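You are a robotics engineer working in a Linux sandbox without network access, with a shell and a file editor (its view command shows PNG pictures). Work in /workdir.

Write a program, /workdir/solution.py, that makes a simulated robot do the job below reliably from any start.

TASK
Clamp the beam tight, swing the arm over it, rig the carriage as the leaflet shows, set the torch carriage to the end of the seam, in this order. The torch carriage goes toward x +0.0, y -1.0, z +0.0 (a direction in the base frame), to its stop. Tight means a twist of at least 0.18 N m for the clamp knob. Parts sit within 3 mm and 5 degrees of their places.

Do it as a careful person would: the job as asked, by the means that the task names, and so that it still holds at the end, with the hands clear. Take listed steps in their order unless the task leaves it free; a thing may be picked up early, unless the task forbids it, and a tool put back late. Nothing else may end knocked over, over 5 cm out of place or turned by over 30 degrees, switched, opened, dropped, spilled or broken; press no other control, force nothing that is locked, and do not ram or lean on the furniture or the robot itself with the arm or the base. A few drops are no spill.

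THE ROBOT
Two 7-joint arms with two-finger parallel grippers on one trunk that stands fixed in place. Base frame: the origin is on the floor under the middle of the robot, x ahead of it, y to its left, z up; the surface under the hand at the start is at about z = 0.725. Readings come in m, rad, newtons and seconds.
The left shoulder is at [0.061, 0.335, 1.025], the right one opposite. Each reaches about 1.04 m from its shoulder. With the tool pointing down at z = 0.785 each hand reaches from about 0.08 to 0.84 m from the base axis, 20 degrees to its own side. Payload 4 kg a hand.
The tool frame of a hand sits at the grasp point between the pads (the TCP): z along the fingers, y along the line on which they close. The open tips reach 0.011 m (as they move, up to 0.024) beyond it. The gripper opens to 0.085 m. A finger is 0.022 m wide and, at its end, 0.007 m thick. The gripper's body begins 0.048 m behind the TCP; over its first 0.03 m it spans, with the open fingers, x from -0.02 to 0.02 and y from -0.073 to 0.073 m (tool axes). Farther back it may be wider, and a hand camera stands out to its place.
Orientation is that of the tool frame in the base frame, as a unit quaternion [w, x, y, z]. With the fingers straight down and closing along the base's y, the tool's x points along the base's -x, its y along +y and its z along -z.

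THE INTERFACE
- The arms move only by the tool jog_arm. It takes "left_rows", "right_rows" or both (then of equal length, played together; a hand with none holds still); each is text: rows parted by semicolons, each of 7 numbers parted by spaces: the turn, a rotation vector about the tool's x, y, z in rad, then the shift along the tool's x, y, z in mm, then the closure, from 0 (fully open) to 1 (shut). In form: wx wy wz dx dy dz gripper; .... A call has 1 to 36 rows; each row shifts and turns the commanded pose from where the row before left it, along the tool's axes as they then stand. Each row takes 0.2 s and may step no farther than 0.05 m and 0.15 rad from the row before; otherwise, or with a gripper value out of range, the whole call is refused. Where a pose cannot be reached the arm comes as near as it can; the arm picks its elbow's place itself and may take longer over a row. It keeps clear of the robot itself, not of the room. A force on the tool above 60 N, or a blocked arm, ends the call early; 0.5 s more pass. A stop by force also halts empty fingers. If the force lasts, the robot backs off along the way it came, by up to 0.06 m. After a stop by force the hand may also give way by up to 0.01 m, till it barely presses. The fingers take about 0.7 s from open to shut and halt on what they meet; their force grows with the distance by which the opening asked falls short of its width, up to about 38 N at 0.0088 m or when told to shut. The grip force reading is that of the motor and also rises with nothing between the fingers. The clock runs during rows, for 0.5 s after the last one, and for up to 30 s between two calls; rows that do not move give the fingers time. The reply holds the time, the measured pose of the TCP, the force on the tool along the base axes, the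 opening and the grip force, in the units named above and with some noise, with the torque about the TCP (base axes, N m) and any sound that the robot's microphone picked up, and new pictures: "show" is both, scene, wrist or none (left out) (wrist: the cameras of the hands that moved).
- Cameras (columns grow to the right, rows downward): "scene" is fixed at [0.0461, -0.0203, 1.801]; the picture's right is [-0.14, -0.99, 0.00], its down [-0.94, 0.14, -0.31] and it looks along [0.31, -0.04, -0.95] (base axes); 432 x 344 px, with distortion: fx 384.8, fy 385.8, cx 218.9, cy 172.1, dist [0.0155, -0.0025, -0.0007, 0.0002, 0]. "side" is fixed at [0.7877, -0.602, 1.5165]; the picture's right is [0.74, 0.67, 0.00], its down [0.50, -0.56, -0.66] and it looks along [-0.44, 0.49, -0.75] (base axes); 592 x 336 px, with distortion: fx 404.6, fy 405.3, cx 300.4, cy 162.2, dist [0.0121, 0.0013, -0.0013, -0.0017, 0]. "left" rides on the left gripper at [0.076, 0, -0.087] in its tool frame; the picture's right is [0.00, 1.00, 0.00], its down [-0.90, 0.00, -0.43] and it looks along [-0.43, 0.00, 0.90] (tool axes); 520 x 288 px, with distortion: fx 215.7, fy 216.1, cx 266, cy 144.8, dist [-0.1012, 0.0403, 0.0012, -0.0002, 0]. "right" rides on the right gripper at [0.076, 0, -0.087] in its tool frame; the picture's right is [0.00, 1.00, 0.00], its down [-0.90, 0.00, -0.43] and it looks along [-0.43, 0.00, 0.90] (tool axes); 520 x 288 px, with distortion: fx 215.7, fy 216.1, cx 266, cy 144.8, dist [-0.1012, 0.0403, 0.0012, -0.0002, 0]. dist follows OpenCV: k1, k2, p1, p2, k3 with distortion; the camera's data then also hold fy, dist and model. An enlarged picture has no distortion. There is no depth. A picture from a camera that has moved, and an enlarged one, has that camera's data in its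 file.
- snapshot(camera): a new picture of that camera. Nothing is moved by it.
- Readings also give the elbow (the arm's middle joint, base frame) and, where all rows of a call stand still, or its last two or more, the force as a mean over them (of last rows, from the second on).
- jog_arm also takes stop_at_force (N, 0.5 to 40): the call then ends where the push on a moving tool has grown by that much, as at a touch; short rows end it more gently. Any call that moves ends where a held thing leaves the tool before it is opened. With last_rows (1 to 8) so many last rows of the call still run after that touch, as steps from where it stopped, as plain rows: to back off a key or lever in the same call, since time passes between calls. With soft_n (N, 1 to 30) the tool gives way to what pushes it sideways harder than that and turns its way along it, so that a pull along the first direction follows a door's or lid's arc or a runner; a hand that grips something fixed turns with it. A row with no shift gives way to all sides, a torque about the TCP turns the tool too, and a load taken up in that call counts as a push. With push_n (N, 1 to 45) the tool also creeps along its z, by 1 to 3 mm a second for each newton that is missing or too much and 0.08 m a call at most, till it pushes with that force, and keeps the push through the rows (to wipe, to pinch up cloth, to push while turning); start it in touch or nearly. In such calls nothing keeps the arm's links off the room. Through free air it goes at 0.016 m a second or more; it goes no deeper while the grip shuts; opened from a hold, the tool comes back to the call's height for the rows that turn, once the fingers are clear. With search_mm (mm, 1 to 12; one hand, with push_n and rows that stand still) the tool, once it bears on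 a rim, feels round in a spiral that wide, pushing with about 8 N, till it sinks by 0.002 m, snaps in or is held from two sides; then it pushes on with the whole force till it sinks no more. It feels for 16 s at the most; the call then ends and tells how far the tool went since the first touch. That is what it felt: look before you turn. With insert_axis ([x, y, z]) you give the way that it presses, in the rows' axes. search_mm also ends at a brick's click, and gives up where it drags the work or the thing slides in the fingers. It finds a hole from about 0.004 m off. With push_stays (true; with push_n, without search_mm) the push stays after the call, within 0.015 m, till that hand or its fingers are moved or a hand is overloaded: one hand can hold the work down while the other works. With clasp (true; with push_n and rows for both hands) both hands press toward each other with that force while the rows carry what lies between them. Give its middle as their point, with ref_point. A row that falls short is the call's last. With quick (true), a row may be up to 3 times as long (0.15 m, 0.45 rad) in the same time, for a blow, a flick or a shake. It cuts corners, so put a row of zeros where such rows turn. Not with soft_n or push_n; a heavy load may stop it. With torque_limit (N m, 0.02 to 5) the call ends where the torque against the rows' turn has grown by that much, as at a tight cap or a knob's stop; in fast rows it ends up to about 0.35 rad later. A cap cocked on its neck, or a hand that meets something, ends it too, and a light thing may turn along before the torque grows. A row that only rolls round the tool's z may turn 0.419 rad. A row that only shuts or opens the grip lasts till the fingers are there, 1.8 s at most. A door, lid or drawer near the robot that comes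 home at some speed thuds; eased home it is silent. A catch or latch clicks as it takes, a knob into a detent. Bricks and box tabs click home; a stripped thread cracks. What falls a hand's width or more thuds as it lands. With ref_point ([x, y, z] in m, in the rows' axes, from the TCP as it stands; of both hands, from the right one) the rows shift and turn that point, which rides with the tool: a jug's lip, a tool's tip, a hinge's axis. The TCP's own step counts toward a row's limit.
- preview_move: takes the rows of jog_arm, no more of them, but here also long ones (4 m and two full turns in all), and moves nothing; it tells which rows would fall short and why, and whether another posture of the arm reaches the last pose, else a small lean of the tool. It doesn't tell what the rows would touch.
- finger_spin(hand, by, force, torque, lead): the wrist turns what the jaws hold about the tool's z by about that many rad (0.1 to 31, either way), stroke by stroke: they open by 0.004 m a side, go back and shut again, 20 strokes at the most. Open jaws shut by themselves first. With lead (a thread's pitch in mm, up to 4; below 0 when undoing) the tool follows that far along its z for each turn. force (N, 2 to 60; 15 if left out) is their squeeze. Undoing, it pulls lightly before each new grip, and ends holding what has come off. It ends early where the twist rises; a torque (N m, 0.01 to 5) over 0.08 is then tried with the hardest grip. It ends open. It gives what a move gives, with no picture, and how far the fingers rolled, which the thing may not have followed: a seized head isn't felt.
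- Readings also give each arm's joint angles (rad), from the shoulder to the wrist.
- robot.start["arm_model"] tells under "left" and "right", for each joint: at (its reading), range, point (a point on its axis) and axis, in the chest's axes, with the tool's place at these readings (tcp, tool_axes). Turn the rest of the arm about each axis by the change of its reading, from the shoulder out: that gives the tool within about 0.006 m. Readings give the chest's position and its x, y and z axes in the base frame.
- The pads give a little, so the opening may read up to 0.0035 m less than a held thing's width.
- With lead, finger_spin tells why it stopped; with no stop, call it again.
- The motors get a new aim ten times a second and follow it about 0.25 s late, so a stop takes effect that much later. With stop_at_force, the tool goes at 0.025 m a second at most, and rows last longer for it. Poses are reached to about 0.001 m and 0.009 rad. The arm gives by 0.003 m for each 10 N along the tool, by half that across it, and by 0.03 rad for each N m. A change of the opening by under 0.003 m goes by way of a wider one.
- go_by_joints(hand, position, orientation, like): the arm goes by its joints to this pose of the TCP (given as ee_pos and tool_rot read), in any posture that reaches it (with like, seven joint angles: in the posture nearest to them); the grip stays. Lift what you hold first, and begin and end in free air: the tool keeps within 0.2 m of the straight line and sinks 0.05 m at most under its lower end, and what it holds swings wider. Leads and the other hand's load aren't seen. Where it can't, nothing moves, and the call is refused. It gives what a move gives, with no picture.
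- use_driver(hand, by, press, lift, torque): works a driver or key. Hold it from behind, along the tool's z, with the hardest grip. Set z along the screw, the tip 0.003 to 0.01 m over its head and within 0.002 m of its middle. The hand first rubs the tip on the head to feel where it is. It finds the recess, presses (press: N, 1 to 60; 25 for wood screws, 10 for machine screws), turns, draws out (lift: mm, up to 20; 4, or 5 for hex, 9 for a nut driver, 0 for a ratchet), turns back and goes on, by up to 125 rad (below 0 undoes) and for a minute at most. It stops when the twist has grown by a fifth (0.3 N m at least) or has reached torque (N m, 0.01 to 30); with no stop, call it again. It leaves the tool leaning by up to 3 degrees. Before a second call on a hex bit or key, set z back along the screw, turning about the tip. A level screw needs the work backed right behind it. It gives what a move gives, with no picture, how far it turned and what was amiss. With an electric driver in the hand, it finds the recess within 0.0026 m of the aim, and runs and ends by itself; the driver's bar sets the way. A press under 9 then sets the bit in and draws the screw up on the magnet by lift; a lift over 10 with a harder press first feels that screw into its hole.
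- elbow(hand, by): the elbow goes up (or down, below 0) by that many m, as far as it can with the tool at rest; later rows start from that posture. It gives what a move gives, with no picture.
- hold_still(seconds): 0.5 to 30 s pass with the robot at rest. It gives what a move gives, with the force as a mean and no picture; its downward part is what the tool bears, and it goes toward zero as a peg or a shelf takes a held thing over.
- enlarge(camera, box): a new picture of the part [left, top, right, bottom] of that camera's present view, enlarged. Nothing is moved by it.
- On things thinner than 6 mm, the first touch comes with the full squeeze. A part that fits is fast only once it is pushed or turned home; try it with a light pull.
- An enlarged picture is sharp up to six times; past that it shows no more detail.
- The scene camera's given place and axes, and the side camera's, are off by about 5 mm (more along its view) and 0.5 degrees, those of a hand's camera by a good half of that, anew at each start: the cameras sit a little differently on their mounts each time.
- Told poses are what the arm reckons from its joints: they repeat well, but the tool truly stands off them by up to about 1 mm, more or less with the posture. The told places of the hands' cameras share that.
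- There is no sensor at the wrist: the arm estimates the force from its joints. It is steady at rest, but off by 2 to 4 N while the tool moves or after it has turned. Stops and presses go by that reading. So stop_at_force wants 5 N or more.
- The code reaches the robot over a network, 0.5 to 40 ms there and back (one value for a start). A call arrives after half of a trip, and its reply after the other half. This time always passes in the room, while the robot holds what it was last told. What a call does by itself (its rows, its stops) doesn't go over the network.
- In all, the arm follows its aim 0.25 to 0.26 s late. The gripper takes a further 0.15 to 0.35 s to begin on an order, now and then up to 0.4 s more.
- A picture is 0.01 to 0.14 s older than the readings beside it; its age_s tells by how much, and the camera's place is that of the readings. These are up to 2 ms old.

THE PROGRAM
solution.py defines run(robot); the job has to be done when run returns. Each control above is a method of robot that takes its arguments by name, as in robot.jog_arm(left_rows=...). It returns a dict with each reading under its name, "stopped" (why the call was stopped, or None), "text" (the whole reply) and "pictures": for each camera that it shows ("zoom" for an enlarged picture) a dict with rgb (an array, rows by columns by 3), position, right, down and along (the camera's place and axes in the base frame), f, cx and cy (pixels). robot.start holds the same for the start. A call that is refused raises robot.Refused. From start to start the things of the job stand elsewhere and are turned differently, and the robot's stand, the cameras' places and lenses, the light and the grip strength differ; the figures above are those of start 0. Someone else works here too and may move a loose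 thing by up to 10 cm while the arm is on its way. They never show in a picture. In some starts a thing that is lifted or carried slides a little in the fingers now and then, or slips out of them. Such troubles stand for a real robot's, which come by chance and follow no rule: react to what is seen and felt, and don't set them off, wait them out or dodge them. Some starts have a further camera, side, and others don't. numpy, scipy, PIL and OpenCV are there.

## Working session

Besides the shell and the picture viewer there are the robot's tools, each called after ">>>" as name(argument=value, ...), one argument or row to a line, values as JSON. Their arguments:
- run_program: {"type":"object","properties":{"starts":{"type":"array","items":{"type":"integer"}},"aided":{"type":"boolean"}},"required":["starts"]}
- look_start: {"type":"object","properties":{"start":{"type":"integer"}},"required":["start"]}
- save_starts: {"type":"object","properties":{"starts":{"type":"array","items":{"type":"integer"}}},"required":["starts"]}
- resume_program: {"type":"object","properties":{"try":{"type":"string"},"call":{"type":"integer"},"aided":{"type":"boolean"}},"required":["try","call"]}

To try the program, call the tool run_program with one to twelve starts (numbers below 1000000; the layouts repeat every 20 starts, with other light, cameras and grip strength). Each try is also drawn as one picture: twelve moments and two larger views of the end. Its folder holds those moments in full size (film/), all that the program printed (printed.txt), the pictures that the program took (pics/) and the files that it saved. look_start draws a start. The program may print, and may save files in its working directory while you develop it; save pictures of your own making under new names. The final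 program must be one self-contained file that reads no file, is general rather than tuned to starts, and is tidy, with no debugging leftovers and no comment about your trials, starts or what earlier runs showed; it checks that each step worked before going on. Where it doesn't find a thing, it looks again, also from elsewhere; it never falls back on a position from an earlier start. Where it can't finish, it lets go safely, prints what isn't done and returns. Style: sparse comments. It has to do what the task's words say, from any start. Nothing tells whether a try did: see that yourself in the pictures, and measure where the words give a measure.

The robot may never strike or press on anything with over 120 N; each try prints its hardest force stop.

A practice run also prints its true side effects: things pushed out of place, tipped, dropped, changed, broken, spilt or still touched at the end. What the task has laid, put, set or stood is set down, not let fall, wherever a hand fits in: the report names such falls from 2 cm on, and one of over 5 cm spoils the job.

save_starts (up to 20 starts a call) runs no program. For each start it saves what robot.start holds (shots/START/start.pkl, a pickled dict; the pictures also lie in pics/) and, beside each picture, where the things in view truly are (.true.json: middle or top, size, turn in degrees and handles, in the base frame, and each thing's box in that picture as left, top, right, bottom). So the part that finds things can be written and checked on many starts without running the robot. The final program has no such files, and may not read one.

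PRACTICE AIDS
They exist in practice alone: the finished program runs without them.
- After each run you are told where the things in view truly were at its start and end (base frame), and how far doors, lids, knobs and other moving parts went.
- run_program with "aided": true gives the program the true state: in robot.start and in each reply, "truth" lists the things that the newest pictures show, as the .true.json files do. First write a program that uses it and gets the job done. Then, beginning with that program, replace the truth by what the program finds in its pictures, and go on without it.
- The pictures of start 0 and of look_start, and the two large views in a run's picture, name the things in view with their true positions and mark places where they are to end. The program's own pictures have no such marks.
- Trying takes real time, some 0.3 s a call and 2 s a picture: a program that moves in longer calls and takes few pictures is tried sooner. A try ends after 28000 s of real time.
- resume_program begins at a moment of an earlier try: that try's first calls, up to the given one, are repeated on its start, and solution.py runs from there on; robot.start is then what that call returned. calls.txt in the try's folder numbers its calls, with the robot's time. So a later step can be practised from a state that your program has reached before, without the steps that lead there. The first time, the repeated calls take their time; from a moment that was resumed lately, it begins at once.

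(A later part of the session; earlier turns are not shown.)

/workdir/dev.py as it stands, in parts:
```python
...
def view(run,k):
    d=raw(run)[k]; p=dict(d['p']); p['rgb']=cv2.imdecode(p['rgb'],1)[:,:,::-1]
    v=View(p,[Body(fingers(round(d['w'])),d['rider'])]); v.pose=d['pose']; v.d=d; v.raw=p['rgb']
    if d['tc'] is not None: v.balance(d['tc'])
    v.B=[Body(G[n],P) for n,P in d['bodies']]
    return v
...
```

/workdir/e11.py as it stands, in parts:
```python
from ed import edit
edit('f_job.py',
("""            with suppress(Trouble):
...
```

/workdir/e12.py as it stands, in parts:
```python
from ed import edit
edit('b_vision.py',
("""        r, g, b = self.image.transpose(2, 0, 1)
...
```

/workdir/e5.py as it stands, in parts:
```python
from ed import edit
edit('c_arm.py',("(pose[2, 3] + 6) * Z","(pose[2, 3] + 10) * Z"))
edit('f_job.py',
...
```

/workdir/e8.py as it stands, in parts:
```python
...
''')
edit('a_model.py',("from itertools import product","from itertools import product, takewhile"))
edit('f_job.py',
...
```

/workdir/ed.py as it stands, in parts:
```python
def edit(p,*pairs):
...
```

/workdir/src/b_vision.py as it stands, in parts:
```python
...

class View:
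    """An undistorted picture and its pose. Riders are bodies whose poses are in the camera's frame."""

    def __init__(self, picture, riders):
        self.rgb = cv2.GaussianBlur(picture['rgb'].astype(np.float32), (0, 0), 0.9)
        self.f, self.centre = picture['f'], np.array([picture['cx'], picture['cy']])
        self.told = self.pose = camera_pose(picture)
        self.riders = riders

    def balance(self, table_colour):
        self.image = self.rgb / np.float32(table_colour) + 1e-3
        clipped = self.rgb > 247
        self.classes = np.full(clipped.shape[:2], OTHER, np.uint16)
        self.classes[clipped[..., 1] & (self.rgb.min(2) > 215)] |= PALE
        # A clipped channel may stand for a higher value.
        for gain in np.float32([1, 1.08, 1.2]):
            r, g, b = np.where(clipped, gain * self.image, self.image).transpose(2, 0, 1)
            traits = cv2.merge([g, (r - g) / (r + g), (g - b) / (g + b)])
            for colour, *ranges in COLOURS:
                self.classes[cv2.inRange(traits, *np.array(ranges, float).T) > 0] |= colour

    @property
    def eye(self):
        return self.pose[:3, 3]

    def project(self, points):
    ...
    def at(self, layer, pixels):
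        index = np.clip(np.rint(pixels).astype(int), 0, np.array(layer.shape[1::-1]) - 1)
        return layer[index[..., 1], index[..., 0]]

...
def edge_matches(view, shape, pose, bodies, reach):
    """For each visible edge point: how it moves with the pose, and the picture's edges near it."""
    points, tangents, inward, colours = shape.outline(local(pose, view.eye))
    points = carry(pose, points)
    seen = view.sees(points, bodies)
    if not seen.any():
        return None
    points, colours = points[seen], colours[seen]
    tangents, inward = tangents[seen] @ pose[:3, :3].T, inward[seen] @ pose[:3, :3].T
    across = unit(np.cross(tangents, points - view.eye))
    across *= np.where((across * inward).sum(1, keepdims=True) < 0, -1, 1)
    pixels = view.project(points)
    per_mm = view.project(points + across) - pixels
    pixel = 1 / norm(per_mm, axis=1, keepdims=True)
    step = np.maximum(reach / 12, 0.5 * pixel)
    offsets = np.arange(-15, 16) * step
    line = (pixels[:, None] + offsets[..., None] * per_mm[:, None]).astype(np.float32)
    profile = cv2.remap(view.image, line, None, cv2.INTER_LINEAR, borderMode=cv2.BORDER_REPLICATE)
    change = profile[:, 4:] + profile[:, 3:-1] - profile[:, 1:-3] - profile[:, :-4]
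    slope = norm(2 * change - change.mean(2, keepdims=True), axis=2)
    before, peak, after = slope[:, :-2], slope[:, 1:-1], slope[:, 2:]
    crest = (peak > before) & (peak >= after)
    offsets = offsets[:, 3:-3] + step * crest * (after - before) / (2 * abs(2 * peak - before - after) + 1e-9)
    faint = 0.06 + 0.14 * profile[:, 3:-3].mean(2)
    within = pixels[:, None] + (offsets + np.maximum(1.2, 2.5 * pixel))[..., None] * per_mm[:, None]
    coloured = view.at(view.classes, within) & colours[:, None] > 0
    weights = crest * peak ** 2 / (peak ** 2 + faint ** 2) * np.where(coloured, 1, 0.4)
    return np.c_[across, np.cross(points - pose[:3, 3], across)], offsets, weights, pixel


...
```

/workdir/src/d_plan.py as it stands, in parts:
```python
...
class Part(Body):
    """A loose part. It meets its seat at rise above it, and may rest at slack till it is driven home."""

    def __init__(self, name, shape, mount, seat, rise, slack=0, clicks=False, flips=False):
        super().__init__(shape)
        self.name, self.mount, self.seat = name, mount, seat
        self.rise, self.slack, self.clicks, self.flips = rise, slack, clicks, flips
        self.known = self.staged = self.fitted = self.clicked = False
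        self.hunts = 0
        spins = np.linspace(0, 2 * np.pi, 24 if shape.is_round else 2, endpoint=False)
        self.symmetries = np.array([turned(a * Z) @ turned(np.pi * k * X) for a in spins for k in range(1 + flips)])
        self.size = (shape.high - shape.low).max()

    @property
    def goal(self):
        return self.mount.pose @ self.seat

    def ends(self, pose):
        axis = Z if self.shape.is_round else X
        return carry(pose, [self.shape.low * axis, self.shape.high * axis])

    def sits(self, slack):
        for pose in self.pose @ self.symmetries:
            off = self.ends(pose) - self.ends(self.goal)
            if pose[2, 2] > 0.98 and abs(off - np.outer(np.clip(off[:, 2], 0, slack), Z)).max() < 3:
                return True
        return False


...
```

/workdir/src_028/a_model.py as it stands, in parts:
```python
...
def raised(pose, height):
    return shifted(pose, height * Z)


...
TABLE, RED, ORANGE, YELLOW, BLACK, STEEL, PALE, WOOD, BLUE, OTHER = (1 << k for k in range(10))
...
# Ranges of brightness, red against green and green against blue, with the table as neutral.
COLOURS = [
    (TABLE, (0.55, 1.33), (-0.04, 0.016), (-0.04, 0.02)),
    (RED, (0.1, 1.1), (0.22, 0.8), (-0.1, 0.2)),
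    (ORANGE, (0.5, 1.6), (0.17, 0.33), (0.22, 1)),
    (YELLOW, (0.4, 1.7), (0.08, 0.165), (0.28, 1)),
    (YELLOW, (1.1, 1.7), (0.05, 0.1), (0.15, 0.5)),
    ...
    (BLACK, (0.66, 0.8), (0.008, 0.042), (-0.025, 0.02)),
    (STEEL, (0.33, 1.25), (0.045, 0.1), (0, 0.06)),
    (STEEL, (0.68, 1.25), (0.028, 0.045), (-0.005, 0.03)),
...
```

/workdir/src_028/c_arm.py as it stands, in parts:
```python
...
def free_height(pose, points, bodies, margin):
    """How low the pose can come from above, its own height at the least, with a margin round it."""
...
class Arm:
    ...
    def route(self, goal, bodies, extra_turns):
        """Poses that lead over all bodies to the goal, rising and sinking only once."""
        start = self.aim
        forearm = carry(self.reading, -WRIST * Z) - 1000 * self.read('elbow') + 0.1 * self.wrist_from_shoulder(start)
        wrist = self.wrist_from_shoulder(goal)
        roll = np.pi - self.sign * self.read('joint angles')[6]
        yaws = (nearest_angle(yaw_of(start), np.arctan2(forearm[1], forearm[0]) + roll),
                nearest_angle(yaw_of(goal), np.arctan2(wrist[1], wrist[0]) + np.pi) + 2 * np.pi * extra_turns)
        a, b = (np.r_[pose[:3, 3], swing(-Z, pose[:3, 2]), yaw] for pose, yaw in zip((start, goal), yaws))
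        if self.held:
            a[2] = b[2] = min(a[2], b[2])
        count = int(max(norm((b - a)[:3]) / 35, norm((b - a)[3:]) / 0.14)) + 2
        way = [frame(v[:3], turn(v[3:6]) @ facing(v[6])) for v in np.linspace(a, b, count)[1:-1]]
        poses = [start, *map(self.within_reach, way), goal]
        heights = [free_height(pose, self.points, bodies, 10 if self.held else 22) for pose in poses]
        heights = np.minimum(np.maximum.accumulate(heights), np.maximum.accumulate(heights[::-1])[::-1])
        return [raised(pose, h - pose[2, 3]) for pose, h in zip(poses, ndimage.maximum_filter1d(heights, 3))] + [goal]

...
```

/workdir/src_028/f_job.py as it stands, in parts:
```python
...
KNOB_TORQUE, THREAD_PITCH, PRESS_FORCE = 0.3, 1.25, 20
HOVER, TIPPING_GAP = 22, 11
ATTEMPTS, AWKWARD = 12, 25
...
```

View /workdir/pics/m.png

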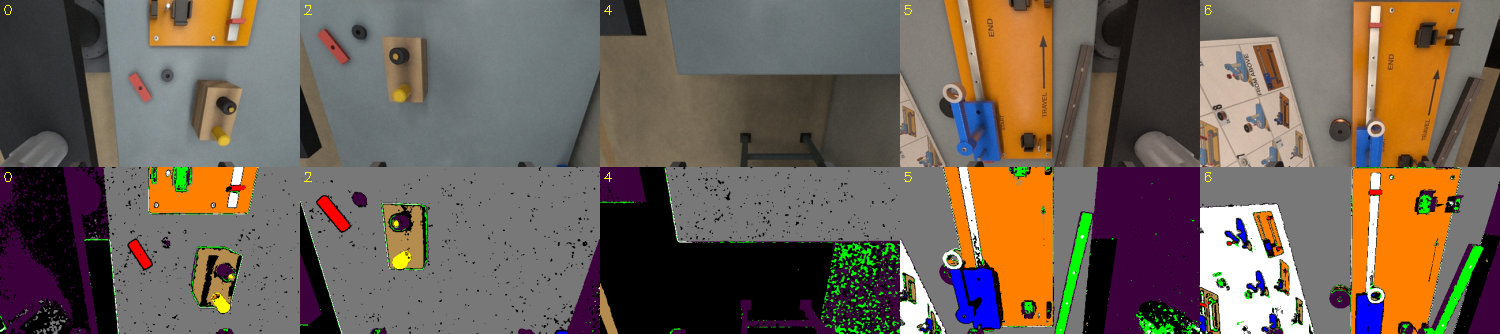

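```bash
cd /workdir; cat > e14.py <<'E'
from ed import edit
edit('b_vision.py',
("    def balance(self, table_colour):\n","    @property\n    def eye",
'''    def balance(self, table_colour):
        """Sort the pixels by colour, taking out the tint that the table has in this picture."""
        self.image = self.rgb / np.float32(table_colour) + 1e-3
        table = self.image[within(traits_of(self.image), TINTED_TABLE)]
        if table.size > 0.1 * self.image.size:
            self.image /= np.median(table / table[:, 1:2], 0)
        clipped = self.rgb > 247
        self.classes = np.full(clipped.shape[:2], OTHER, np.uint16)
        self.classes[clipped[..., 1] & (self.rgb.min(2) > 215)] |= PALE
        # A clipped channel may stand for a higher value.
        for gain in np.float32([1, 1.08, 1.2]):
            traits = traits_of(np.where(clipped, gain * self.image, self.image))
            for colour, *ranges in COLOURS:
                self.classes[within(traits, ranges)] |= colour

'''),
("class View:\n",'''def traits_of(image):
    r, g, b = image.transpose(2, 0, 1)
    return cv2.merge([g, (r - g) / (r + g), (g - b) / (g + b)])


def within(traits, ranges):
    return cv2.inRange(traits, *np.array(ranges, float).T) > 0


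class View:
'''),
("    within = pixels[:, None]","    inside = pixels[:, None]"),("view.at(view.classes, within)","view.at(view.classes, inside)"))
edit('a_model.py',("COLOURS = [\n","TINTED_TABLE = (0.55, 1.33), (-0.06, 0.012), (-0.07, 0.014)\nCOLOURS = [\n"),
("(STEEL, (0.33, 1.25), (0.045, 0.1), (0, 0.06))","(STEEL, (0.33, 1.25), (0.045, 0.1), (-0.01, 0.06))"))
edit('c_arm.py',("        heights = [free_height(pose, self.points, bodies, 10 if self.held else 22) for pose in poses]\n",
"""        margin, slip = (10, min(20, self.held.shape.high[2])) if self.held else (22, 0)
        heights = [free_height(raised(pose, -slip), self.points, bodies, margin) + slip for pose in poses]
"""))
edit('f_job.py',("HOVER, TIPPING_GAP = 22, 11","HOVER, TIPPING_GAP = 28, 11"))
E
python e14.py; ./mk.sh; grep -n "HOVER" src/*.py | cut -c1-150; sed -n 45,125p src/d_plan.py; cp traits.pkl traits0.pkl; sed -i 's/Pool(8)/Pool(2)/' t32.py; time python t32.py | grep -v "^    "
```

```text
1753 solution.py
src/f_job.py:6:HOVER, TIPPING_GAP = 28, 11
src/f_job.py:220:        self.go(arm, raised(goal, rise + HOVER) @ inverse(arm.held.pose))
src/f_job.py:235:            arm.move(3 * [raised(arm.aim, target[2, 3] + rise + HOVER - arm.aim[2, 3])], 6)
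def grasps(shape, rolls=(0,)):
    """Costs, grasps and widths, cheapest first. The cost grows as the pads cover less of the part."""
    found = []
    for roll in rolls:
        half_width, rolled = shape.high[2 if roll else 1], turned(roll * X)
        flank = np.outer(spread(-25, 25, 0.5), Z) + (half_width - 2.2) * Y
        flank, end = flank[shape.distance(carry(rolled, flank)) < 0.01], tip(2 * half_width)
        for pitch, aside, depth in product(range(-24, 24), (0, -6, 6), spread(-4, 11, 1.5)):
            grasp = frame(axes=facing(0, pitch * np.pi / 24)) @ frame((aside, 0, depth - end))
            x, _, z = local(grasp, flank).T
            bite = np.clip(np.minimum(11 - abs(x), end - z) / 4, 0, 1).sum() / 2
            if bite > 2.5:
                found.append((24 / bite + abs(aside) / 8, rolled @ grasp, round(2 * half_width)))
    return sorted(found, key=lambda g: g[0])


def crowding(pose, width, bodies, from_above):
    """A cost for how near the hand comes to bodies on its way in and out; infinite if it meets one."""
    def room(shape, spacing, shifts, limit):
        points = carry(pose, shape.skin(spacing)[0])
        return gaps(np.vstack([points + shift for shift in shifts]), bodies, limit).min()

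    spread_fingers, back = fingers(width + FINGER_ROOM), -pose[:3, 2]
    if room(fingers(width), 5, [0], 2) < 1.4 or room(spread_fingers, 5, [0], 2) < 1.4 or room(PALM, 14, [0], 5) < 4:
        return np.inf
    way = [5 * back, 30 * back] + [BACK_OFF * back + height * Z for height in (0, 40, 80)]
    if from_above and back[2] < 0.999:
        way += [height * Z for height in (20, 60, 100)]
    near, far = room(spread_fingers, 5, way, 7), room(PALM, 14, way, 22)
    return (7 - near) / 3 + (22 - far) / 12 if near > 2 and far > 4 else np.inf


def tips_clear(poses, width):
    corners = grid((-11, 11), (-width / 2 - 7, width / 2 + 7), [tip(width)], [1]).reshape(-1, 4)
    return (poses[:, 2] @ corners.T).min(1) > 1.9


def easiest(poses, strain, width, bodies, limit, from_above=False):
    """The cost and the index of the best of the tool poses, if one costs less than the limit."""
    strain, index = np.where(tips_clear(poses, width), strain, np.inf), None
    for k in np.argsort(strain):
        if strain[k] >= limit:
            break
        cost = strain[k] + crowding(poses[k], width, bodies, from_above)
        if cost < limit:
            limit, index = cost, k
    return limit, index


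def plan_carry(arms, part, pose, goals, bodies, rolls=(0,)):
    """The easiest way for one hand to take the part at a pose and bring it to one of the goals."""
    if not len(goals):
        return None
    best, limit = None, np.inf
    starts, goals = pose @ part.symmetries, np.array(goals)
    for (cost, grasp, width), arm in product(grasps(part.shape, rolls), arms):
        taking, putting = arm.strain(starts @ grasp), 1.5 * arm.strain(goals @ grasp)
        if cost + taking.min() + putting.min() >= limit:
            continue
        take, start = easiest(starts @ grasp, taking, width, bodies, limit - cost - putting.min())
        if start is None or part.shape.distance(carry(grasp, PALM.skin(14)[0])).min() < 8:
            continue
        putting += 0.1 * abs(nearest_angle(yaw_of(goals @ grasp) - yaw_of(starts[start] @ grasp), 0))
        put, goal = easiest(goals @ grasp, putting, width, bodies, limit - cost - take, True)
        if goal is not None:
            best = Plan(cost + take + put, arm, grasp, width, starts[start], goals[goal])
            limit = best.cost - 0.15
    return best


def plan_hold(arms, part, bodies, shift=(0, 0, 0), along_axis=False):
    """The easiest way to hold a fitted part, and to go on holding it over a shift."""
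    best, limit = None, np.inf
    starts = part.pose @ part.symmetries
    for (cost, grasp, width), arm in product(grasps(part.shape), arms):
        if along_axis and norm(grasp[:2, 2:]) > 1e-6:
            continue
        poses = starts @ grasp
        strain = arm.strain(poses) + arm.strain(frame(shift) @ poses)
        hold, k = easiest(poses, strain, width, bodies, limit - cost)
        if k is not None:
84 3877
BEAM share pct [0.74 0.85 0.96 0.99] q [0.21 0.22 0.59 0.72]
STRAP share pct [0.97 0.97 0.98 1.  ] q [0.83 0.84 0.86 0.91]
KNOB share pct [0.   0.88 0.9  0.97] q [0.32 0.75 0.79 0.85]
DISC share pct [0.77 0.85 0.89 0.94] q [0.68 0.71 0.74 0.8 ]
SPOOL share pct [0.02 0.92 0.92 1.  ] q [0.23 0.43 0.83 0.87]
CAP share pct [0. 1. 1. 1.] q [0.3  0.7  0.78 0.84]
HANDLE share pct [0.42 0.66 0.72 0.97] q [0.41 0.63 0.66 0.74]
TORCH share pct [0.37 0.62 0.76 0.85] q [0.51 0.52 0.55 0.62]
real	2m54.680s
user	4m27.441s
sys	0m10.470s
```

>>> run_program(
  starts=[1004,1064,1041,1063,1073,1028,1091,1018,1087,1081,1067,1055],
)

```text
start 1004: the program ran to its end; ended at 1112 s after 540 calls; force stops 0; side effects: none; picture: runs/035_start1004/film.png
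truly, at the start (base frame, m): short tacked beam middle [0.29, 0.253, 0.737], turned -100.0 degrees; clamp strap middle [0.427, 0.455, 0.731], turned 3.0 degrees; clamp strap middle [0.314, -0.169, 0.731], turned -148.0 degrees; brake disc middle [0.529, 0.56, 0.73], turned 106.0 degrees; mini wire spool middle [0.588, 0.213, 0.738], turned 166.0 degrees; clamp knob middle [0.364, 0.615, 0.733], turned -4.0 degrees; clamp knob middle [0.379, -0.139, 0.733], turned -10.0 degrees; machine torch middle [0.488, -0.181, 0.798], turned -92.0 degrees; push handle middle [0.486, -0.246, 0.835], turned -92.0 degrees; spool cap middle [0.543, 0.451, 0.733], turned -85.0 degrees; torch carriage middle [0.511, 0.275, 0.767], slid to 0.0 (shut 0.0, open 0.22); swing arm middle [0.511, 0.215, 0.861], turned to 0.0 degrees (shut 0.0, open 90.0); torch block middle [0.487, -0.211, 0.771], turned -92.0 degrees; seam rig leaflet middle [0.786, 0.211, 0.858], turned -81.0 degrees
truly, at the end (base frame, m): short tacked beam middle [0.401, 0.15, 0.759], turned -90.0 degrees; clamp strap middle [0.371, 0.31, 0.778], turned -90.0 degrees; clamp strap middle [0.37, -0.01, 0.778], turned -90.0 degrees; brake disc middle [0.511, 0.1, 0.782], turned 135.0 degrees; mini wire spool middle [0.511, 0.099, 0.8], turned -117.0 degrees; clamp knob middle [0.37, 0.31, 0.792], turned -25.0 degrees; clamp knob middle [0.37, -0.01, 0.792], turned -39.0 degrees; machine torch middle [0.401, 0.04, 0.85], turned -90.0 degrees; push handle middle [0.511, -0.004, 0.795], turned 46.0 degrees; spool cap middle [0.511, 0.1, 0.821], turned -43.0 degrees; torch carriage middle [0.511, 0.055, 0.767], slid to 0.22 (shut 0.0, open 0.22)
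truly, parts that move: torch carriage slides from 0 (shut) to 220 (open) mm: 0 at the start, 0 to 220 on the way, 220 at the end; swing arm turns from 0 (shut) to 90 (open) degrees: 0 at the start, 0 to 90 on the way, 90 at the end
t=1112 real=1086 cpu=79 by_joints | by_joints | slid brake disc 5 s0.67

start 1064: the program ran to its end; ended at 1314 s after 675 calls; force stops 0; side effects: none; picture: runs/035_start1064/film.png
truly, at the start (base frame, m): short tacked beam middle [0.29, 0.253, 0.737], turned -100.0 degrees; clamp strap middle [0.427, 0.456, 0.731], turned 3.0 degrees; clamp strap middle [0.314, -0.169, 0.731], turned -148.0 degrees; brake disc middle [0.529, 0.56, 0.73], turned 106.0 degrees; mini wire spool middle [0.588, 0.214, 0.738], turned 166.0 degrees; clamp knob middle [0.364, 0.615, 0.733], turned -4.0 degrees; clamp knob middle [0.379, -0.139, 0.733], turned -10.0 degrees; machine torch middle [0.488, -0.181, 0.798], turned -92.0 degrees; push handle middle [0.487, -0.246, 0.835], turned -92.0 degrees; spool cap middle [0.543, 0.451, 0.733], turned -85.0 degrees; torch carriage middle [0.511, 0.275, 0.767], slid to 0.0 (shut 0.0, open 0.22); swing arm middle [0.511, 0.215, 0.861], turned to 0.0 degrees (shut 0.0, open 90.0); torch block middle [0.488, -0.211, 0.771], turned -92.0 degrees; seam rig leaflet middle [0.786, 0.211, 0.858], turned -81.0 degrees
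truly, at the end (base frame, m): short tacked beam middle [0.401, 0.15, 0.759], turned -90.0 degrees; clamp strap middle [0.369, 0.31, 0.778], turned -90.0 degrees; clamp strap middle [0.37, -0.01, 0.778], turned -90.0 degrees; brake disc middle [0.511, 0.1, 0.782], turned 141.0 degrees; mini wire spool middle [0.511, 0.1, 0.8], turned -119.0 degrees; clamp knob middle [0.37, 0.31, 0.792], turned -21.0 degrees; clamp knob middle [0.37, -0.01, 0.792], turned -34.0 degrees; machine torch middle [0.401, 0.04, 0.85], turned -91.0 degrees; push handle middle [0.511, -0.004, 0.795], turned 45.0 degrees; spool cap middle [0.511, 0.1, 0.821], turned -34.0 degrees; torch carriage middle [0.511, 0.055, 0.767], slid to 0.22 (shut 0.0, open 0.22)
truly, parts that move: torch carriage slides from 0 (shut) to 220 (open) mm: 0 at the start, 0 to 220 on the way, 220 at the end; swing arm turns from 0 (shut) to 90 (open) degrees: 0 at the start, 0 to 90 on the way, 90 at the end
t=1314 real=1361 cpu=118 by_joints | by_joints | 127 TROUBLE the held thing left the tool | 407 TROUBLE the fingers did not close on the brake disc | 591 TROUBLE the held thing left the tool

start 1041: the program ran to its end; ended at 1114 s after 553 calls; force stops 0; side effects: none; picture: runs/035_start1041/film.png
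truly, at the start (base frame, m): short tacked beam middle [0.234, 0.053, 0.737], turned -90.0 degrees; clamp strap middle [0.463, 0.488, 0.731], turned 82.0 degrees; clamp strap middle [0.331, -0.338, 0.731], turned 85.0 degrees; brake disc middle [0.452, 0.334, 0.73], turned 68.0 degrees; mini wire spool middle [0.564, 0.32, 0.738], turned 157.0 degrees; clamp knob middle [0.264, 0.443, 0.733], turned 42.0 degrees; clamp knob middle [0.364, -0.265, 0.733], turned -26.0 degrees; machine torch middle [0.56, -0.243, 0.798], turned -76.0 degrees; push handle middle [0.576, -0.306, 0.835], turned -76.0 degrees; spool cap middle [0.233, 0.273, 0.733], turned -98.0 degrees; torch carriage middle [0.461, 0.175, 0.767], slid to 0.0 (shut 0.0, open 0.22); swing arm middle [0.461, 0.115, 0.861], turned to 0.0 degrees (shut 0.0, open 90.0); torch block middle [0.568, -0.272, 0.771], turned -76.0 degrees; seam rig leaflet middle [0.731, 0.034, 0.858], turned -94.0 degrees
truly, at the end (base frame, m): short tacked beam middle [0.351, 0.05, 0.759], turned -90.0 degrees; clamp strap middle [0.319, 0.21, 0.778], turned 90.0 degrees; clamp strap middle [0.32, -0.111, 0.778], turned 88.0 degrees; brake disc middle [0.462, 0.0, 0.782], turned 133.0 degrees; mini wire spool middle [0.462, 0.0, 0.8], turned -130.0 degrees; clamp knob middle [0.32, 0.21, 0.792], turned 20.0 degrees; clamp knob middle [0.32, -0.11, 0.793], turned 45.0 degrees; machine torch middle [0.351, -0.06, 0.85], turned -75.0 degrees; push handle middle [0.461, -0.104, 0.795], turned 9.0 degrees; spool cap middle [0.461, 0.0, 0.821], turned -118.0 degrees; torch carriage middle [0.461, -0.045, 0.767], slid to 0.22 (shut 0.0, open 0.22)
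truly, parts that move: torch carriage slides from 0 (shut) to 220 (open) mm: 0 at the start, 0 to 220 on the way, 220 at the end; swing arm turns from 0 (shut) to 90 (open) degrees: 0 at the start, 0 to 90 on the way, 90 at the end
t=1114 real=1145 cpu=78 search torch

start 1063: the program ran to its end; ended at 1162 s after 583 calls; force stops 0; side effects: none; picture: runs/035_start1063/film.png
truly, at the start (base frame, m): short tacked beam middle [0.222, -0.002, 0.737], turned -91.0 degrees; clamp strap middle [0.561, 0.221, 0.731], turned -131.0 degrees; clamp strap middle [0.317, -0.335, 0.731], turned 37.0 degrees; brake disc middle [0.277, 0.363, 0.73], turned -103.0 degrees; mini wire spool middle [0.499, 0.344, 0.738], turned -59.0 degrees; clamp knob middle [0.364, 0.353, 0.733], turned 136.0 degrees; clamp knob middle [0.399, -0.307, 0.733], turned 161.0 degrees; machine torch middle [0.56, -0.282, 0.798], turned -111.0 degrees; push handle middle [0.537, -0.342, 0.835], turned -111.0 degrees; spool cap middle [0.406, 0.282, 0.733], turned 136.0 degrees; torch carriage middle [0.461, 0.125, 0.767], slid to 0.0 (shut 0.0, open 0.22); swing arm middle [0.461, 0.065, 0.861], turned to 0.0 degrees (shut 0.0, open 90.0); torch block middle [0.549, -0.31, 0.771], turned -111.0 degrees; seam rig leaflet middle [0.743, 0.106, 0.858], turned -99.0 degrees
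truly, at the end (base frame, m): short tacked beam middle [0.351, 0.0, 0.759], turned -90.0 degrees; clamp strap middle [0.321, 0.161, 0.778], turned -90.0 degrees; clamp strap middle [0.319, -0.16, 0.778], turned 90.0 degrees; brake disc middle [0.461, -0.05, 0.782], turned -46.0 degrees; mini wire spool middle [0.461, -0.049, 0.8], turned 18.0 degrees; clamp knob middle [0.32, 0.16, 0.792], turned 108.0 degrees; clamp knob middle [0.32, -0.16, 0.792], turned 120.0 degrees; machine torch middle [0.351, -0.11, 0.85], turned -105.0 degrees; push handle middle [0.461, -0.154, 0.795], turned -31.0 degrees; spool cap middle [0.461, -0.05, 0.821], turned 83.0 degrees; torch carriage middle [0.461, -0.095, 0.767], slid to 0.22 (shut 0.0, open 0.22); torch block middle [0.549, -0.31, 0.771], turned -111.0 degrees
truly, parts that move: torch carriage slides from 0 (shut) to 220 (open) mm: 0 at the start, 0 to 220 on the way, 220 at the end; swing arm turns from 0 (shut) to 90 (open) degrees: 0 at the start, 0 to 90 on the way, 90 at the end
t=1162 real=1200 cpu=88 227 TROUBLE the fingers did not close on the clamp knob | by_joints

start 1073: the program ran to its end; ended at 1122 s after 557 calls; force stops 0; side effects: none; picture: runs/035_start1073/film.png
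truly, at the start (base frame, m): short tacked beam middle [0.247, -0.017, 0.737], turned -93.0 degrees; clamp strap middle [0.558, 0.272, 0.731], turned 80.0 degrees; clamp strap middle [0.315, -0.4, 0.731], turned -96.0 degrees; brake disc middle [0.277, 0.367, 0.73], turned 156.0 degrees; mini wire spool middle [0.383, 0.46, 0.738], turned 114.0 degrees; clamp knob middle [0.492, 0.367, 0.733], turned 94.0 degrees; clamp knob middle [0.54, -0.142, 0.733], turned 45.0 degrees; machine torch middle [0.436, -0.328, 0.798], turned -98.0 degrees; push handle middle [0.428, -0.393, 0.835], turned -98.0 degrees; spool cap middle [0.463, 0.265, 0.733], turned 115.0 degrees; torch carriage middle [0.461, 0.125, 0.767], slid to 0.0 (shut 0.0, open 0.22); swing arm middle [0.461, 0.065, 0.861], turned to 0.0 degrees (shut 0.0, open 90.0); torch block middle [0.432, -0.358, 0.771], turned -98.0 degrees; seam rig leaflet middle [0.735, -0.005, 0.858], turned -94.0 degrees
truly, at the end (base frame, m): short tacked beam middle [0.351, 0.0, 0.759], turned -90.0 degrees; clamp strap middle [0.319, 0.16, 0.778], turned 90.0 degrees; clamp strap middle [0.319, -0.16, 0.778], turned -90.0 degrees; brake disc middle [0.461, -0.05, 0.782], turned -146.0 degrees; mini wire spool middle [0.461, -0.05, 0.8], turned 167.0 degrees; clamp knob middle [0.32, 0.16, 0.792], turned 61.0 degrees; clamp knob middle [0.32, -0.16, 0.792], turned 19.0 degrees; machine torch middle [0.351, -0.11, 0.85], turned -90.0 degrees; push handle middle [0.461, -0.154, 0.796], turned -1.0 degrees; spool cap middle [0.461, -0.05, 0.823], turned 110.0 degrees; torch carriage middle [0.461, -0.095, 0.767], slid to 0.22 (shut 0.0, open 0.22); torch block middle [0.432, -0.358, 0.771], turned -98.0 degrees
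truly, parts that move: torch carriage slides from 0 (shut) to 220 (open) mm: 0 at the start, 0 to 220 on the way, 220 at the end; swing arm turns from 0 (shut) to 90 (open) degrees: 0 at the start, 0 to 90 on the way, 90 at the end
t=1122 real=1130 cpu=75 by_joints | by_joints

start 1028: the program ran to its end; ended at 1116 s after 547 calls; force stops 0; side effects: none; picture: runs/035_start1028/film.png
truly, at the start (base frame, m): short tacked beam middle [0.44, -0.018, 0.737], turned -92.0 degrees; clamp strap middle [0.657, 0.279, 0.731], turned -57.0 degrees; clamp strap middle [0.771, -0.421, 0.731], turned -32.0 degrees; brake disc middle [0.55, 0.4, 0.73], turned 45.0 degrees; mini wire spool middle [0.452, 0.411, 0.738], turned -78.0 degrees; clamp knob middle [0.575, 0.275, 0.733], turned -118.0 degrees; clamp knob middle [0.747, -0.167, 0.733], turned -21.0 degrees; machine torch middle [0.769, -0.235, 0.798], turned -91.0 degrees; push handle middle [0.768, -0.3, 0.835], turned -91.0 degrees; spool cap middle [0.717, 0.38, 0.733], turned -161.0 degrees; torch carriage middle [0.661, 0.125, 0.767], slid to 0.0 (shut 0.0, open 0.22); swing arm middle [0.661, 0.065, 0.861], turned to 0.0 degrees (shut 0.0, open 90.0); torch block middle [0.768, -0.265, 0.771], turned -91.0 degrees
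truly, at the end (base frame, m): short tacked beam middle [0.551, 0.0, 0.759], turned -90.0 degrees; clamp strap middle [0.52, 0.16, 0.778], turned -90.0 degrees; clamp strap middle [0.52, -0.16, 0.778], turned -90.0 degrees; brake disc middle [0.661, -0.049, 0.782], turned 97.0 degrees; mini wire spool middle [0.661, -0.049, 0.8], turned -12.0 degrees; clamp knob middle [0.52, 0.16, 0.792], turned -143.0 degrees; clamp knob middle [0.52, -0.16, 0.792], turned -57.0 degrees; machine torch middle [0.551, -0.11, 0.85], turned -90.0 degrees; push handle middle [0.661, -0.154, 0.795], turned -14.0 degrees; spool cap middle [0.661, -0.05, 0.821], turned 141.0 degrees; torch carriage middle [0.661, -0.095, 0.767], slid to 0.22 (shut 0.0, open 0.22)
truly, parts that move: torch carriage slides from 0 (shut) to 220 (open) mm: 0 at the start, 0 to 220 on the way, 220 at the end; swing arm turns from 0 (shut) to 90 (open) degrees: 0 at the start, 0 to 90 on the way, 90 at the end
t=1116 real=1147 cpu=78

start 1091: the program ran to its end; ended at 1210 s after 614 calls; force stops 0; side effects: none; picture: runs/035_start1091/film.png
truly, at the start (base frame, m): short tacked beam middle [0.294, 0.134, 0.737], turned -91.0 degrees; clamp strap middle [0.345, 0.507, 0.731], turned -155.0 degrees; clamp strap middle [0.384, -0.272, 0.731], turned 168.0 degrees; brake disc middle [0.436, 0.325, 0.73], turned 25.0 degrees; mini wire spool middle [0.597, 0.457, 0.738], turned -95.0 degrees; clamp knob middle [0.556, 0.37, 0.733], turned 112.0 degrees; clamp knob middle [0.585, 0.051, 0.733], turned -76.0 degrees; machine torch middle [0.534, -0.279, 0.798], turned -91.0 degrees; push handle middle [0.533, -0.344, 0.835], turned -91.0 degrees; spool cap middle [0.407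, 0.456, 0.733], turned 171.0 degrees; torch carriage middle [0.511, 0.175, 0.767], slid to 0.0 (shut 0.0, open 0.22); swing arm middle [0.511, 0.115, 0.861], turned to 0.0 degrees (shut 0.0, open 90.0); torch block middle [0.533, -0.309, 0.771], turned -91.0 degrees; seam rig leaflet middle [0.752, -0.036, 0.858], turned -98.0 degrees
truly, at the end (base frame, m): short tacked beam middle [0.401, 0.05, 0.759], turned -90.0 degrees; clamp strap middle [0.371, 0.21, 0.778], turned 90.0 degrees; clamp strap middle [0.371, -0.11, 0.778], turned -90.0 degrees; brake disc middle [0.511, 0.0, 0.782], turned 91.0 degrees; mini wire spool middle [0.511, 0.001, 0.8], turned 9.0 degrees; clamp knob middle [0.37, 0.21, 0.792], turned 87.0 degrees; clamp knob middle [0.37, -0.11, 0.792], turned -99.0 degrees; machine torch middle [0.401, -0.06, 0.85], turned -90.0 degrees; push handle middle [0.511, -0.103, 0.795], turned 7.0 degrees; spool cap middle [0.511, 0.0, 0.821], turned -149.0 degrees; torch carriage middle [0.511, -0.045, 0.767], slid to 0.22 (shut 0.0, open 0.22); torch block middle [0.533, -0.309, 0.771], turned -91.0 degrees
truly, parts that move: torch carriage slides from 0 (shut) to 220 (open) mm: 0 at the start, 0 to 220 on the way, 220 at the end; swing arm turns from 0 (shut) to 90 (open) degrees: 0 at the start, 0 to 90 on the way, 90 at the end
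t=1210 real=1286 cpu=104 157 TROUBLE the clamp strap is not where it was | 419 TROUBLE the held thing left the tool

start 1018: the program ran to its end; ended at 1211 s after 611 calls; force stops 0; side effects: none; picture: runs/035_start1018/film.png
truly, at the start (base frame, m): short tacked beam middle [0.351, 0.101, 0.737], turned 94.0 degrees; clamp strap middle [0.521, 0.5, 0.731], turned 109.0 degrees; clamp strap middle [0.487, -0.179, 0.731], turned 172.0 degrees; brake disc middle [0.381, 0.527, 0.73], turned -89.0 degrees; mini wire spool middle [0.583, 0.652, 0.738], turned -116.0 degrees; clamp knob middle [0.453, 0.442, 0.733], turned -70.0 degrees; clamp knob middle [0.4, -0.14, 0.733], turned 110.0 degrees; machine torch middle [0.666, -0.11, 0.798], turned -118.0 degrees; push handle middle [0.635, -0.168, 0.835], turned -118.0 degrees; spool cap middle [0.698, 0.319, 0.733], turned 133.0 degrees; torch carriage middle [0.561, 0.275, 0.767], slid to 0.0 (shut 0.0, open 0.22); swing arm middle [0.561, 0.215, 0.861], turned to 0.0 degrees (shut 0.0, open 90.0); torch block middle [0.652, -0.137, 0.771], turned -118.0 degrees
truly, at the end (base frame, m): short tacked beam middle [0.451, 0.15, 0.759], turned 90.0 degrees; clamp strap middle [0.42, 0.309, 0.778], turned 87.0 degrees; clamp strap middle [0.421, -0.01, 0.778], turned 90.0 degrees; brake disc middle [0.561, 0.1, 0.782], turned -56.0 degrees; mini wire spool middle [0.561, 0.1, 0.8], turned -74.0 degrees; clamp knob middle [0.42, 0.31, 0.792], turned -95.0 degrees; clamp knob middle [0.42, -0.01, 0.792], turned 72.0 degrees; machine torch middle [0.451, 0.04, 0.85], turned -121.0 degrees; push handle middle [0.561, -0.004, 0.795], turned 0.0 degrees; spool cap middle [0.561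, 0.1, 0.821], turned -173.0 degrees; torch carriage middle [0.561, 0.055, 0.767], slid to 0.22 (shut 0.0, open 0.22)
truly, parts that move: torch carriage slides from 0 (shut) to 220 (open) mm: 0 at the start, 0 to 220 on the way, 220 at the end; swing arm turns from 0 (shut) to 90 (open) degrees: 0 at the start, 0 to 90 on the way, 89.9 at the end
t=1211 real=1168 cpu=80 by_joints | by_joints | search brake disc | search push handle | search torch

start 1087: the program ran to its end; ended at 1096 s after 540 calls; force stops 0; side effects: none; picture: runs/035_start1087/film.png
truly, at the start (base frame, m): short tacked beam middle [0.228, -0.03, 0.737], turned -82.0 degrees; clamp strap middle [0.456, 0.303, 0.731], turned -82.0 degrees; clamp strap middle [0.591, -0.138, 0.731], turned -135.0 degrees; brake disc middle [0.386, 0.395, 0.73], turned 66.0 degrees; mini wire spool middle [0.553, 0.269, 0.738], turned -112.0 degrees; clamp knob middle [0.345, 0.248, 0.733], turned 166.0 degrees; clamp knob middle [0.594, -0.364, 0.733], turned 159.0 degrees; machine torch middle [0.42, -0.383, 0.798], turned -113.0 degrees; push handle middle [0.394, -0.443, 0.835], turned -113.0 degrees; spool cap middle [0.508, 0.412, 0.733], turned 172.0 degrees; torch carriage middle [0.461, 0.075, 0.767], slid to 0.0 (shut 0.0, open 0.22); swing arm middle [0.461, 0.015, 0.861], turned to 0.0 degrees (shut 0.0, open 90.0); torch block middle [0.408, -0.41, 0.771], turned -113.0 degrees; seam rig leaflet middle [0.76, -0.005, 0.858], turned -94.0 degrees
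truly, at the end (base frame, m): short tacked beam middle [0.351, -0.049, 0.759], turned -90.0 degrees; clamp strap middle [0.319, 0.11, 0.778], turned -90.0 degrees; clamp strap middle [0.321, -0.21, 0.778], turned -90.0 degrees; brake disc middle [0.461, -0.099, 0.782], turned 113.0 degrees; mini wire spool middle [0.461, -0.1, 0.8], turned 158.0 degrees; clamp knob middle [0.32, 0.11, 0.792], turned 138.0 degrees; clamp knob middle [0.32, -0.21, 0.792], turned 141.0 degrees; machine torch middle [0.351, -0.16, 0.85], turned -105.0 degrees; push handle middle [0.461, -0.204, 0.795], turned 0.0 degrees; spool cap middle [0.461, -0.1, 0.821], turned 96.0 degrees; torch carriage middle [0.461, -0.145, 0.767], slid to 0.22 (shut 0.0, open 0.22); torch block middle [0.408, -0.41, 0.771], turned -113.0 degrees
truly, parts that move: torch carriage slides from 0 (shut) to 220 (open) mm: 0 at the start, 0 to 220 on the way, 220 at the end; swing arm turns from 0 (shut) to 90 (open) degrees: 0 at the start, 0 to 90 on the way, 90 at the end
t=1096 real=1087 cpu=71

start 1081: the program ran to its end; ended at 1153 s after 583 calls; force stops 0; side effects: none; picture: runs/035_start1081/film.png
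truly, at the start (base frame, m): short tacked beam middle [0.234, 0.053, 0.737], turned -90.0 degrees; clamp strap middle [0.463, 0.488, 0.731], turned 82.0 degrees; clamp strap middle [0.331, -0.338, 0.731], turned 85.0 degrees; brake disc middle [0.452, 0.334, 0.73], turned 68.0 degrees; mini wire spool middle [0.564, 0.32, 0.738], turned 157.0 degrees; clamp knob middle [0.264, 0.443, 0.733], turned 42.0 degrees; clamp knob middle [0.364, -0.265, 0.733], turned -26.0 degrees; machine torch middle [0.56, -0.243, 0.798], turned -76.0 degrees; push handle middle [0.576, -0.306, 0.835], turned -76.0 degrees; spool cap middle [0.233, 0.273, 0.733], turned -98.0 degrees; torch carriage middle [0.461, 0.175, 0.767], slid to 0.0 (shut 0.0, open 0.22); swing arm middle [0.461, 0.115, 0.861], turned to 0.0 degrees (shut 0.0, open 90.0); seam rig leaflet middle [0.731, 0.034, 0.858], turned -94.0 degrees; torch block middle [0.568, -0.272, 0.771], turned -76.0 degrees
truly, at the end (base frame, m): short tacked beam middle [0.351, 0.05, 0.759], turned -90.0 degrees; clamp strap middle [0.319, 0.209, 0.778], turned 90.0 degrees; clamp strap middle [0.321, -0.111, 0.778], turned 88.0 degrees; brake disc middle [0.461, 0.001, 0.782], turned 121.0 degrees; mini wire spool middle [0.461, 0.001, 0.8], turned -120.0 degrees; clamp knob middle [0.32, 0.21, 0.792], turned 6.0 degrees; clamp knob middle [0.32, -0.11, 0.793], turned 41.0 degrees; machine torch middle [0.351, -0.06, 0.85], turned -75.0 degrees; push handle middle [0.461, -0.104, 0.795], turned 0.0 degrees; spool cap middle [0.461, 0.0, 0.821], turned -118.0 degrees; torch carriage middle [0.461, -0.045, 0.767], slid to 0.22 (shut 0.0, open 0.22)
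truly, parts that move: torch carriage slides from 0 (shut) to 220 (open) mm: 0 at the start, 0 to 220 on the way, 220 at the end; swing arm turns from 0 (shut) to 90 (open) degrees: 0 at the start, 0 to 90 on the way, 90 at the end
t=1153 real=1124 cpu=78 162 TROUBLE the fingers did not close on the clamp strap | search torch

start 1067: the program ran to its end; ended at 1137 s after 554 calls; force stops 0; side effects: none; picture: runs/035_start1067/film.png
truly, at the start (base frame, m): short tacked beam middle [0.228, -0.03, 0.737], turned -82.0 degrees; clamp strap middle [0.456, 0.303, 0.731], turned -82.0 degrees; clamp strap middle [0.591, -0.138, 0.731], turned -135.0 degrees; brake disc middle [0.386, 0.395, 0.73], turned 66.0 degrees; mini wire spool middle [0.553, 0.269, 0.738], turned -112.0 degrees; clamp knob middle [0.345, 0.248, 0.733], turned 166.0 degrees; clamp knob middle [0.594, -0.364, 0.733], turned 159.0 degrees; machine torch middle [0.42, -0.383, 0.798], turned -113.0 degrees; push handle middle [0.394, -0.443, 0.835], turned -113.0 degrees; spool cap middle [0.508, 0.412, 0.733], turned 172.0 degrees; torch carriage middle [0.461, 0.075, 0.767], slid to 0.0 (shut 0.0, open 0.22); swing arm middle [0.461, 0.015, 0.861], turned to 0.0 degrees (shut 0.0, open 90.0); torch block middle [0.408, -0.41, 0.771], turned -113.0 degrees; seam rig leaflet middle [0.76, -0.005, 0.858], turned -94.0 degrees
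truly, at the end (base frame, m): short tacked beam middle [0.351, -0.05, 0.759], turned -90.0 degrees; clamp strap middle [0.319, 0.11, 0.778], turned -90.0 degrees; clamp strap middle [0.32, -0.21, 0.778], turned -90.0 degrees; brake disc middle [0.461, -0.1, 0.782], turned 109.0 degrees; mini wire spool middle [0.46, -0.1, 0.8], turned 160.0 degrees; clamp knob middle [0.32, 0.11, 0.792], turned 146.0 degrees; clamp knob middle [0.32, -0.21, 0.792], turned 124.0 degrees; machine torch middle [0.351, -0.16, 0.85], turned -105.0 degrees; push handle middle [0.461, -0.204, 0.795], turned 0.0 degrees; spool cap middle [0.461, -0.1, 0.821], turned 91.0 degrees; torch carriage middle [0.461, -0.145, 0.767], slid to 0.22 (shut 0.0, open 0.22); torch block middle [0.408, -0.41, 0.771], turned -113.0 degrees
truly, parts that move: torch carriage slides from 0 (shut) to 220 (open) mm: 0 at the start, 0 to 220 on the way, 220 at the end; swing arm turns from 0 (shut) to 90 (open) degrees: 0 at the start, 0 to 90 on the way, 90 at the end
t=1137 real=1073 cpu=68 by_joints

start 1055: the program ran to its end; ended at 1106 s after 550 calls; force stops 0; side effects: none; picture: runs/035_start1055/film.png
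truly, at the start (base frame, m): short tacked beam middle [0.295, 0.064, 0.737], turned -87.0 degrees; clamp strap middle [0.303, 0.441, 0.731], turned 60.0 degrees; clamp strap middle [0.433, -0.225, 0.731], turned 116.0 degrees; brake disc middle [0.465, 0.504, 0.73], turned -162.0 degrees; mini wire spool middle [0.449, 0.351, 0.738], turned -155.0 degrees; clamp knob middle [0.278, 0.331, 0.733], turned -107.0 degrees; clamp knob middle [0.466, -0.4, 0.733], turned -97.0 degrees; machine torch middle [0.568, -0.233, 0.798], turned -96.0 degrees; push handle middle [0.561, -0.298, 0.835], turned -96.0 degrees; spool cap middle [0.381, 0.4, 0.733], turned -102.0 degrees; torch carriage middle [0.511, 0.175, 0.767], slid to 0.0 (shut 0.0, open 0.22); swing arm middle [0.511, 0.115, 0.861], turned to 0.0 degrees (shut 0.0, open 90.0); torch block middle [0.565, -0.263, 0.771], turned -96.0 degrees; seam rig leaflet middle [0.806, 0.167, 0.858], turned -94.0 degrees
truly, at the end (base frame, m): short tacked beam middle [0.401, 0.05, 0.759], turned -90.0 degrees; clamp strap middle [0.37, 0.21, 0.778], turned 90.0 degrees; clamp strap middle [0.371, -0.11, 0.778], turned 90.0 degrees; brake disc middle [0.511, 0.0, 0.782], turned -127.0 degrees; mini wire spool middle [0.511, 0.0, 0.8], turned -78.0 degrees; clamp knob middle [0.37, 0.21, 0.792], turned -125.0 degrees; clamp knob middle [0.37, -0.11, 0.792], turned -122.0 degrees; machine torch middle [0.401, -0.06, 0.85], turned -90.0 degrees; push handle middle [0.511, -0.104, 0.795], turned 0.0 degrees; spool cap middle [0.511, 0.0, 0.821], turned -169.0 degrees; torch carriage middle [0.511, -0.045, 0.767], slid to 0.22 (shut 0.0, open 0.22)
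truly, parts that move: torch carriage slides from 0 (shut) to 220 (open) mm: 0 at the start, 0 to 220 on the way, 220 at the end; swing arm turns from 0 (shut) to 90 (open) degrees: 0 at the start, 0 to 90 on the way, 90 at the end
t=1106 real=1127 cpu=76
```

```bash
cd /workdir; F='s/ q \[[^]]*\]//'; awk '/^PLAN spool cap/{p=1} /^PLAN push handle/{p=0} p' runs/035_start1073/log.txt | sed "$F" | grep -v "travel/" | cut -c1-230; grep -n "heard" runs/035_start1073/log.txt | sed "$F" | cut -c1-60,130-300 | tail -5; grep "examine/fit_part" runs/035_start1073/log.txt | tail -5
```

```text
PLAN spool cap left cost 2.5 seat True grasp [-0.0  0.0 19.2] pick [ 62.5 265.4  27.2] y123 l0 put [ 61.0 169.8 115.2] y120 l0 0.7s
 421 view 76 approach/fit_part
 425 view 77 close_views/approach/fit_part
 429 view 78 approach/fit_part
NOTE examine/approach/fit_part spool cap q0.86 True [ 62.8 265.4   8.0] z[ 0.0 -0.0 57.3] x123.1 d[0.4 0.1 0.0]
 430  920.2 l reach_in/take/fit_part           [ 62.8 266.1  78.9] y123 l0 e[-0.1  0.7 -0.3] r[-4  2 -3] F [2.6 1.2 0.4] w37.7 
 431  923.3 l reach_in/take/fit_part           [ 63.0 265.4  27.1] y123 l0 e[ 0.1 -0.0 -0.1] r[5 2 6] F [-1.2 -0.5  0.6] w37.7 
 432  924.6 l grip/take/fit_part               [ 63.3 265.7  27.1] y123 l0 e[ 0.4  0.3 -0.1] r[ 4 -6  4] F [-2.9 -0.3  1.1] w23.5 
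 433  925.8 l take/fit_part                    [ 62.9 265.7  38.3] y123 l1 e[-0.1  0.4  0.1] r[ 4 -7  2] F [-1.1  0.7 -0.5] w23.5 
 437 view 79 check_hold/lower/insert
HOLD spool cap view 79 sup 0.83 d [ 0.2 -0.0 -0.5] deg [-0.0 -0.2  0.0] foot [ 0.1 -0.0 -0.5]
 438  932.2 l lower/insert/fit_part            [ 60.8 170.1 132.6] y120 l0 e[-0.2  0.3 -0.5] r[-2  3  2] F [-0.5  0.1  0.3] w23.5 
 439  933.3 l settle/lower/insert              [ 60.8 170.2 127.7] y120 l0 e[-0.2  0.4  0.1] r[ 0 -6  2] F [-1.7 -0.8 -0.9] w23.5 
 440  934.2 l settle/lower/insert              [ 60.6 170.2 127.8] y120 l0 e[-0.4  0.4  0.2] r[ 0 -6  2] F [-1.6 -0.8 -1.0] w23.5 
 441  935.1 l settle/lower/insert              [ 61.9 169.0 127.5] y120 l0 e[ 0.9 -0.8 -0.1] r[-2  3 -7] F [-1.2 -1.9 -0.3] w23.5 
 442  936.0 l settle/lower/insert              [ 61.3 169.5 127.5] y120 l0 e[ 0.3 -0.3 -0.1] r[-2  3 -7] F [-1.1 -1.2 -0.8] w23.5 
 443  937.9 l feel/sink/lower                  [ 61.4 169.2 116.5] y120 l0 e[ 0.3 -0.5  7.3] r[0 0 4] F [-0.2  0.5  2.4] w23.5 {'stopped': "stopped in row 7 (left hand): TOUCH"}
 444  939.1 l feel/sink/lower                  [ 61.5 169.2 116.5] y120 l0 e[ 0.3 -0.3  7.4] r[0 0 3] F [-0.5  0.5  0.6] w23.5 {'stopped': "stopped in row 3 (left hand): TOUCH"}
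 445  941.7 l feel/insert/fit_part             [ 61.9 168.9 113.2] y120 l0 e[ 0.6 -0.5 21.7] r[-3 -1  2] F [-1.1  0.2  2.8] w23.5 {'stopped': "stopped in row 11 (left hand): TOUCH"}
 446  942.9 l grip/release/insert              [ 60.8 170.0 112.4] y120 l0 e[-0.7  0.8 -0.8] r[1 0 1] F [ 0.2 -1.9 -0.1] w37.9 {'heard': 'snap'}
 447  944.8 l release/insert/fit_part          [ 61.3 169.5 172.3] y120 l0 e[-0.1  0.0 -0.6] r[1 0 1] F [ 0.3 -0.6 -1.7] w37.7 
 448 view 80 fit_part
 452 view 81 close_views/fit_part
NOTE examine/fit_part spool cap q0.86 True [ 61.4 169.7  97.6] z[ 0.0 -0.0 57.3] x120.1 d[-0.6  0.8  3.5]
 456 view 82 sight_carriage/fit_part
DONE fit_part spool cap
329: 341  809.0 l swing_over                       [ -8.9 1119.7 {'stopped': "stopped in row 12 (left hand): TOUCH", 'heard': 'click'}
433: 446  942.9 l grip/release/insert              [ 60.8 179 {'heard': 'snap'}
475: 489 1010.4 r feel/insert/fit_part             [61.4 66.0 {'stopped': "stopped in row 12 (right hand): TOUCH", 'heard': 'snap'}
512: 527 1067.0 r feel/sink/lower                  [-48.6 10 row 4 (right hand): TOUCH", 'heard': 'snap'}
NOTE examine/fit_part brake disc q0.75 True [ 61.0 169.8  57.2] z[ -0.0  -0.0 -57.3] x60.1 d[-0.2  0.2  0.3]
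NOTE examine/fit_part wire spool q0.87 True [ 61.4 169.6  74.7] z[ -0.0  -0.0 -57.3] x75.1 d[-0.2 -0.2 -0.5]
NOTE examine/fit_part spool cap q0.86 True [ 61.4 169.7  97.6] z[ 0.0 -0.0 57.3] x120.1 d[-0.6  0.8  3.5]
NOTE examine/fit_part push handle q0.73 True [61.3 66.9 76.1] z[ 0.0  0.0 57.3] x-90.4 d[-0.2  0.1 -0.5]
NOTE examine/fit_part torch q0.60 True [-48.4 110.0 165.3] z[ 0.0  0.0 57.3] x-165.0 d[0.2 0.4 0.2]
```

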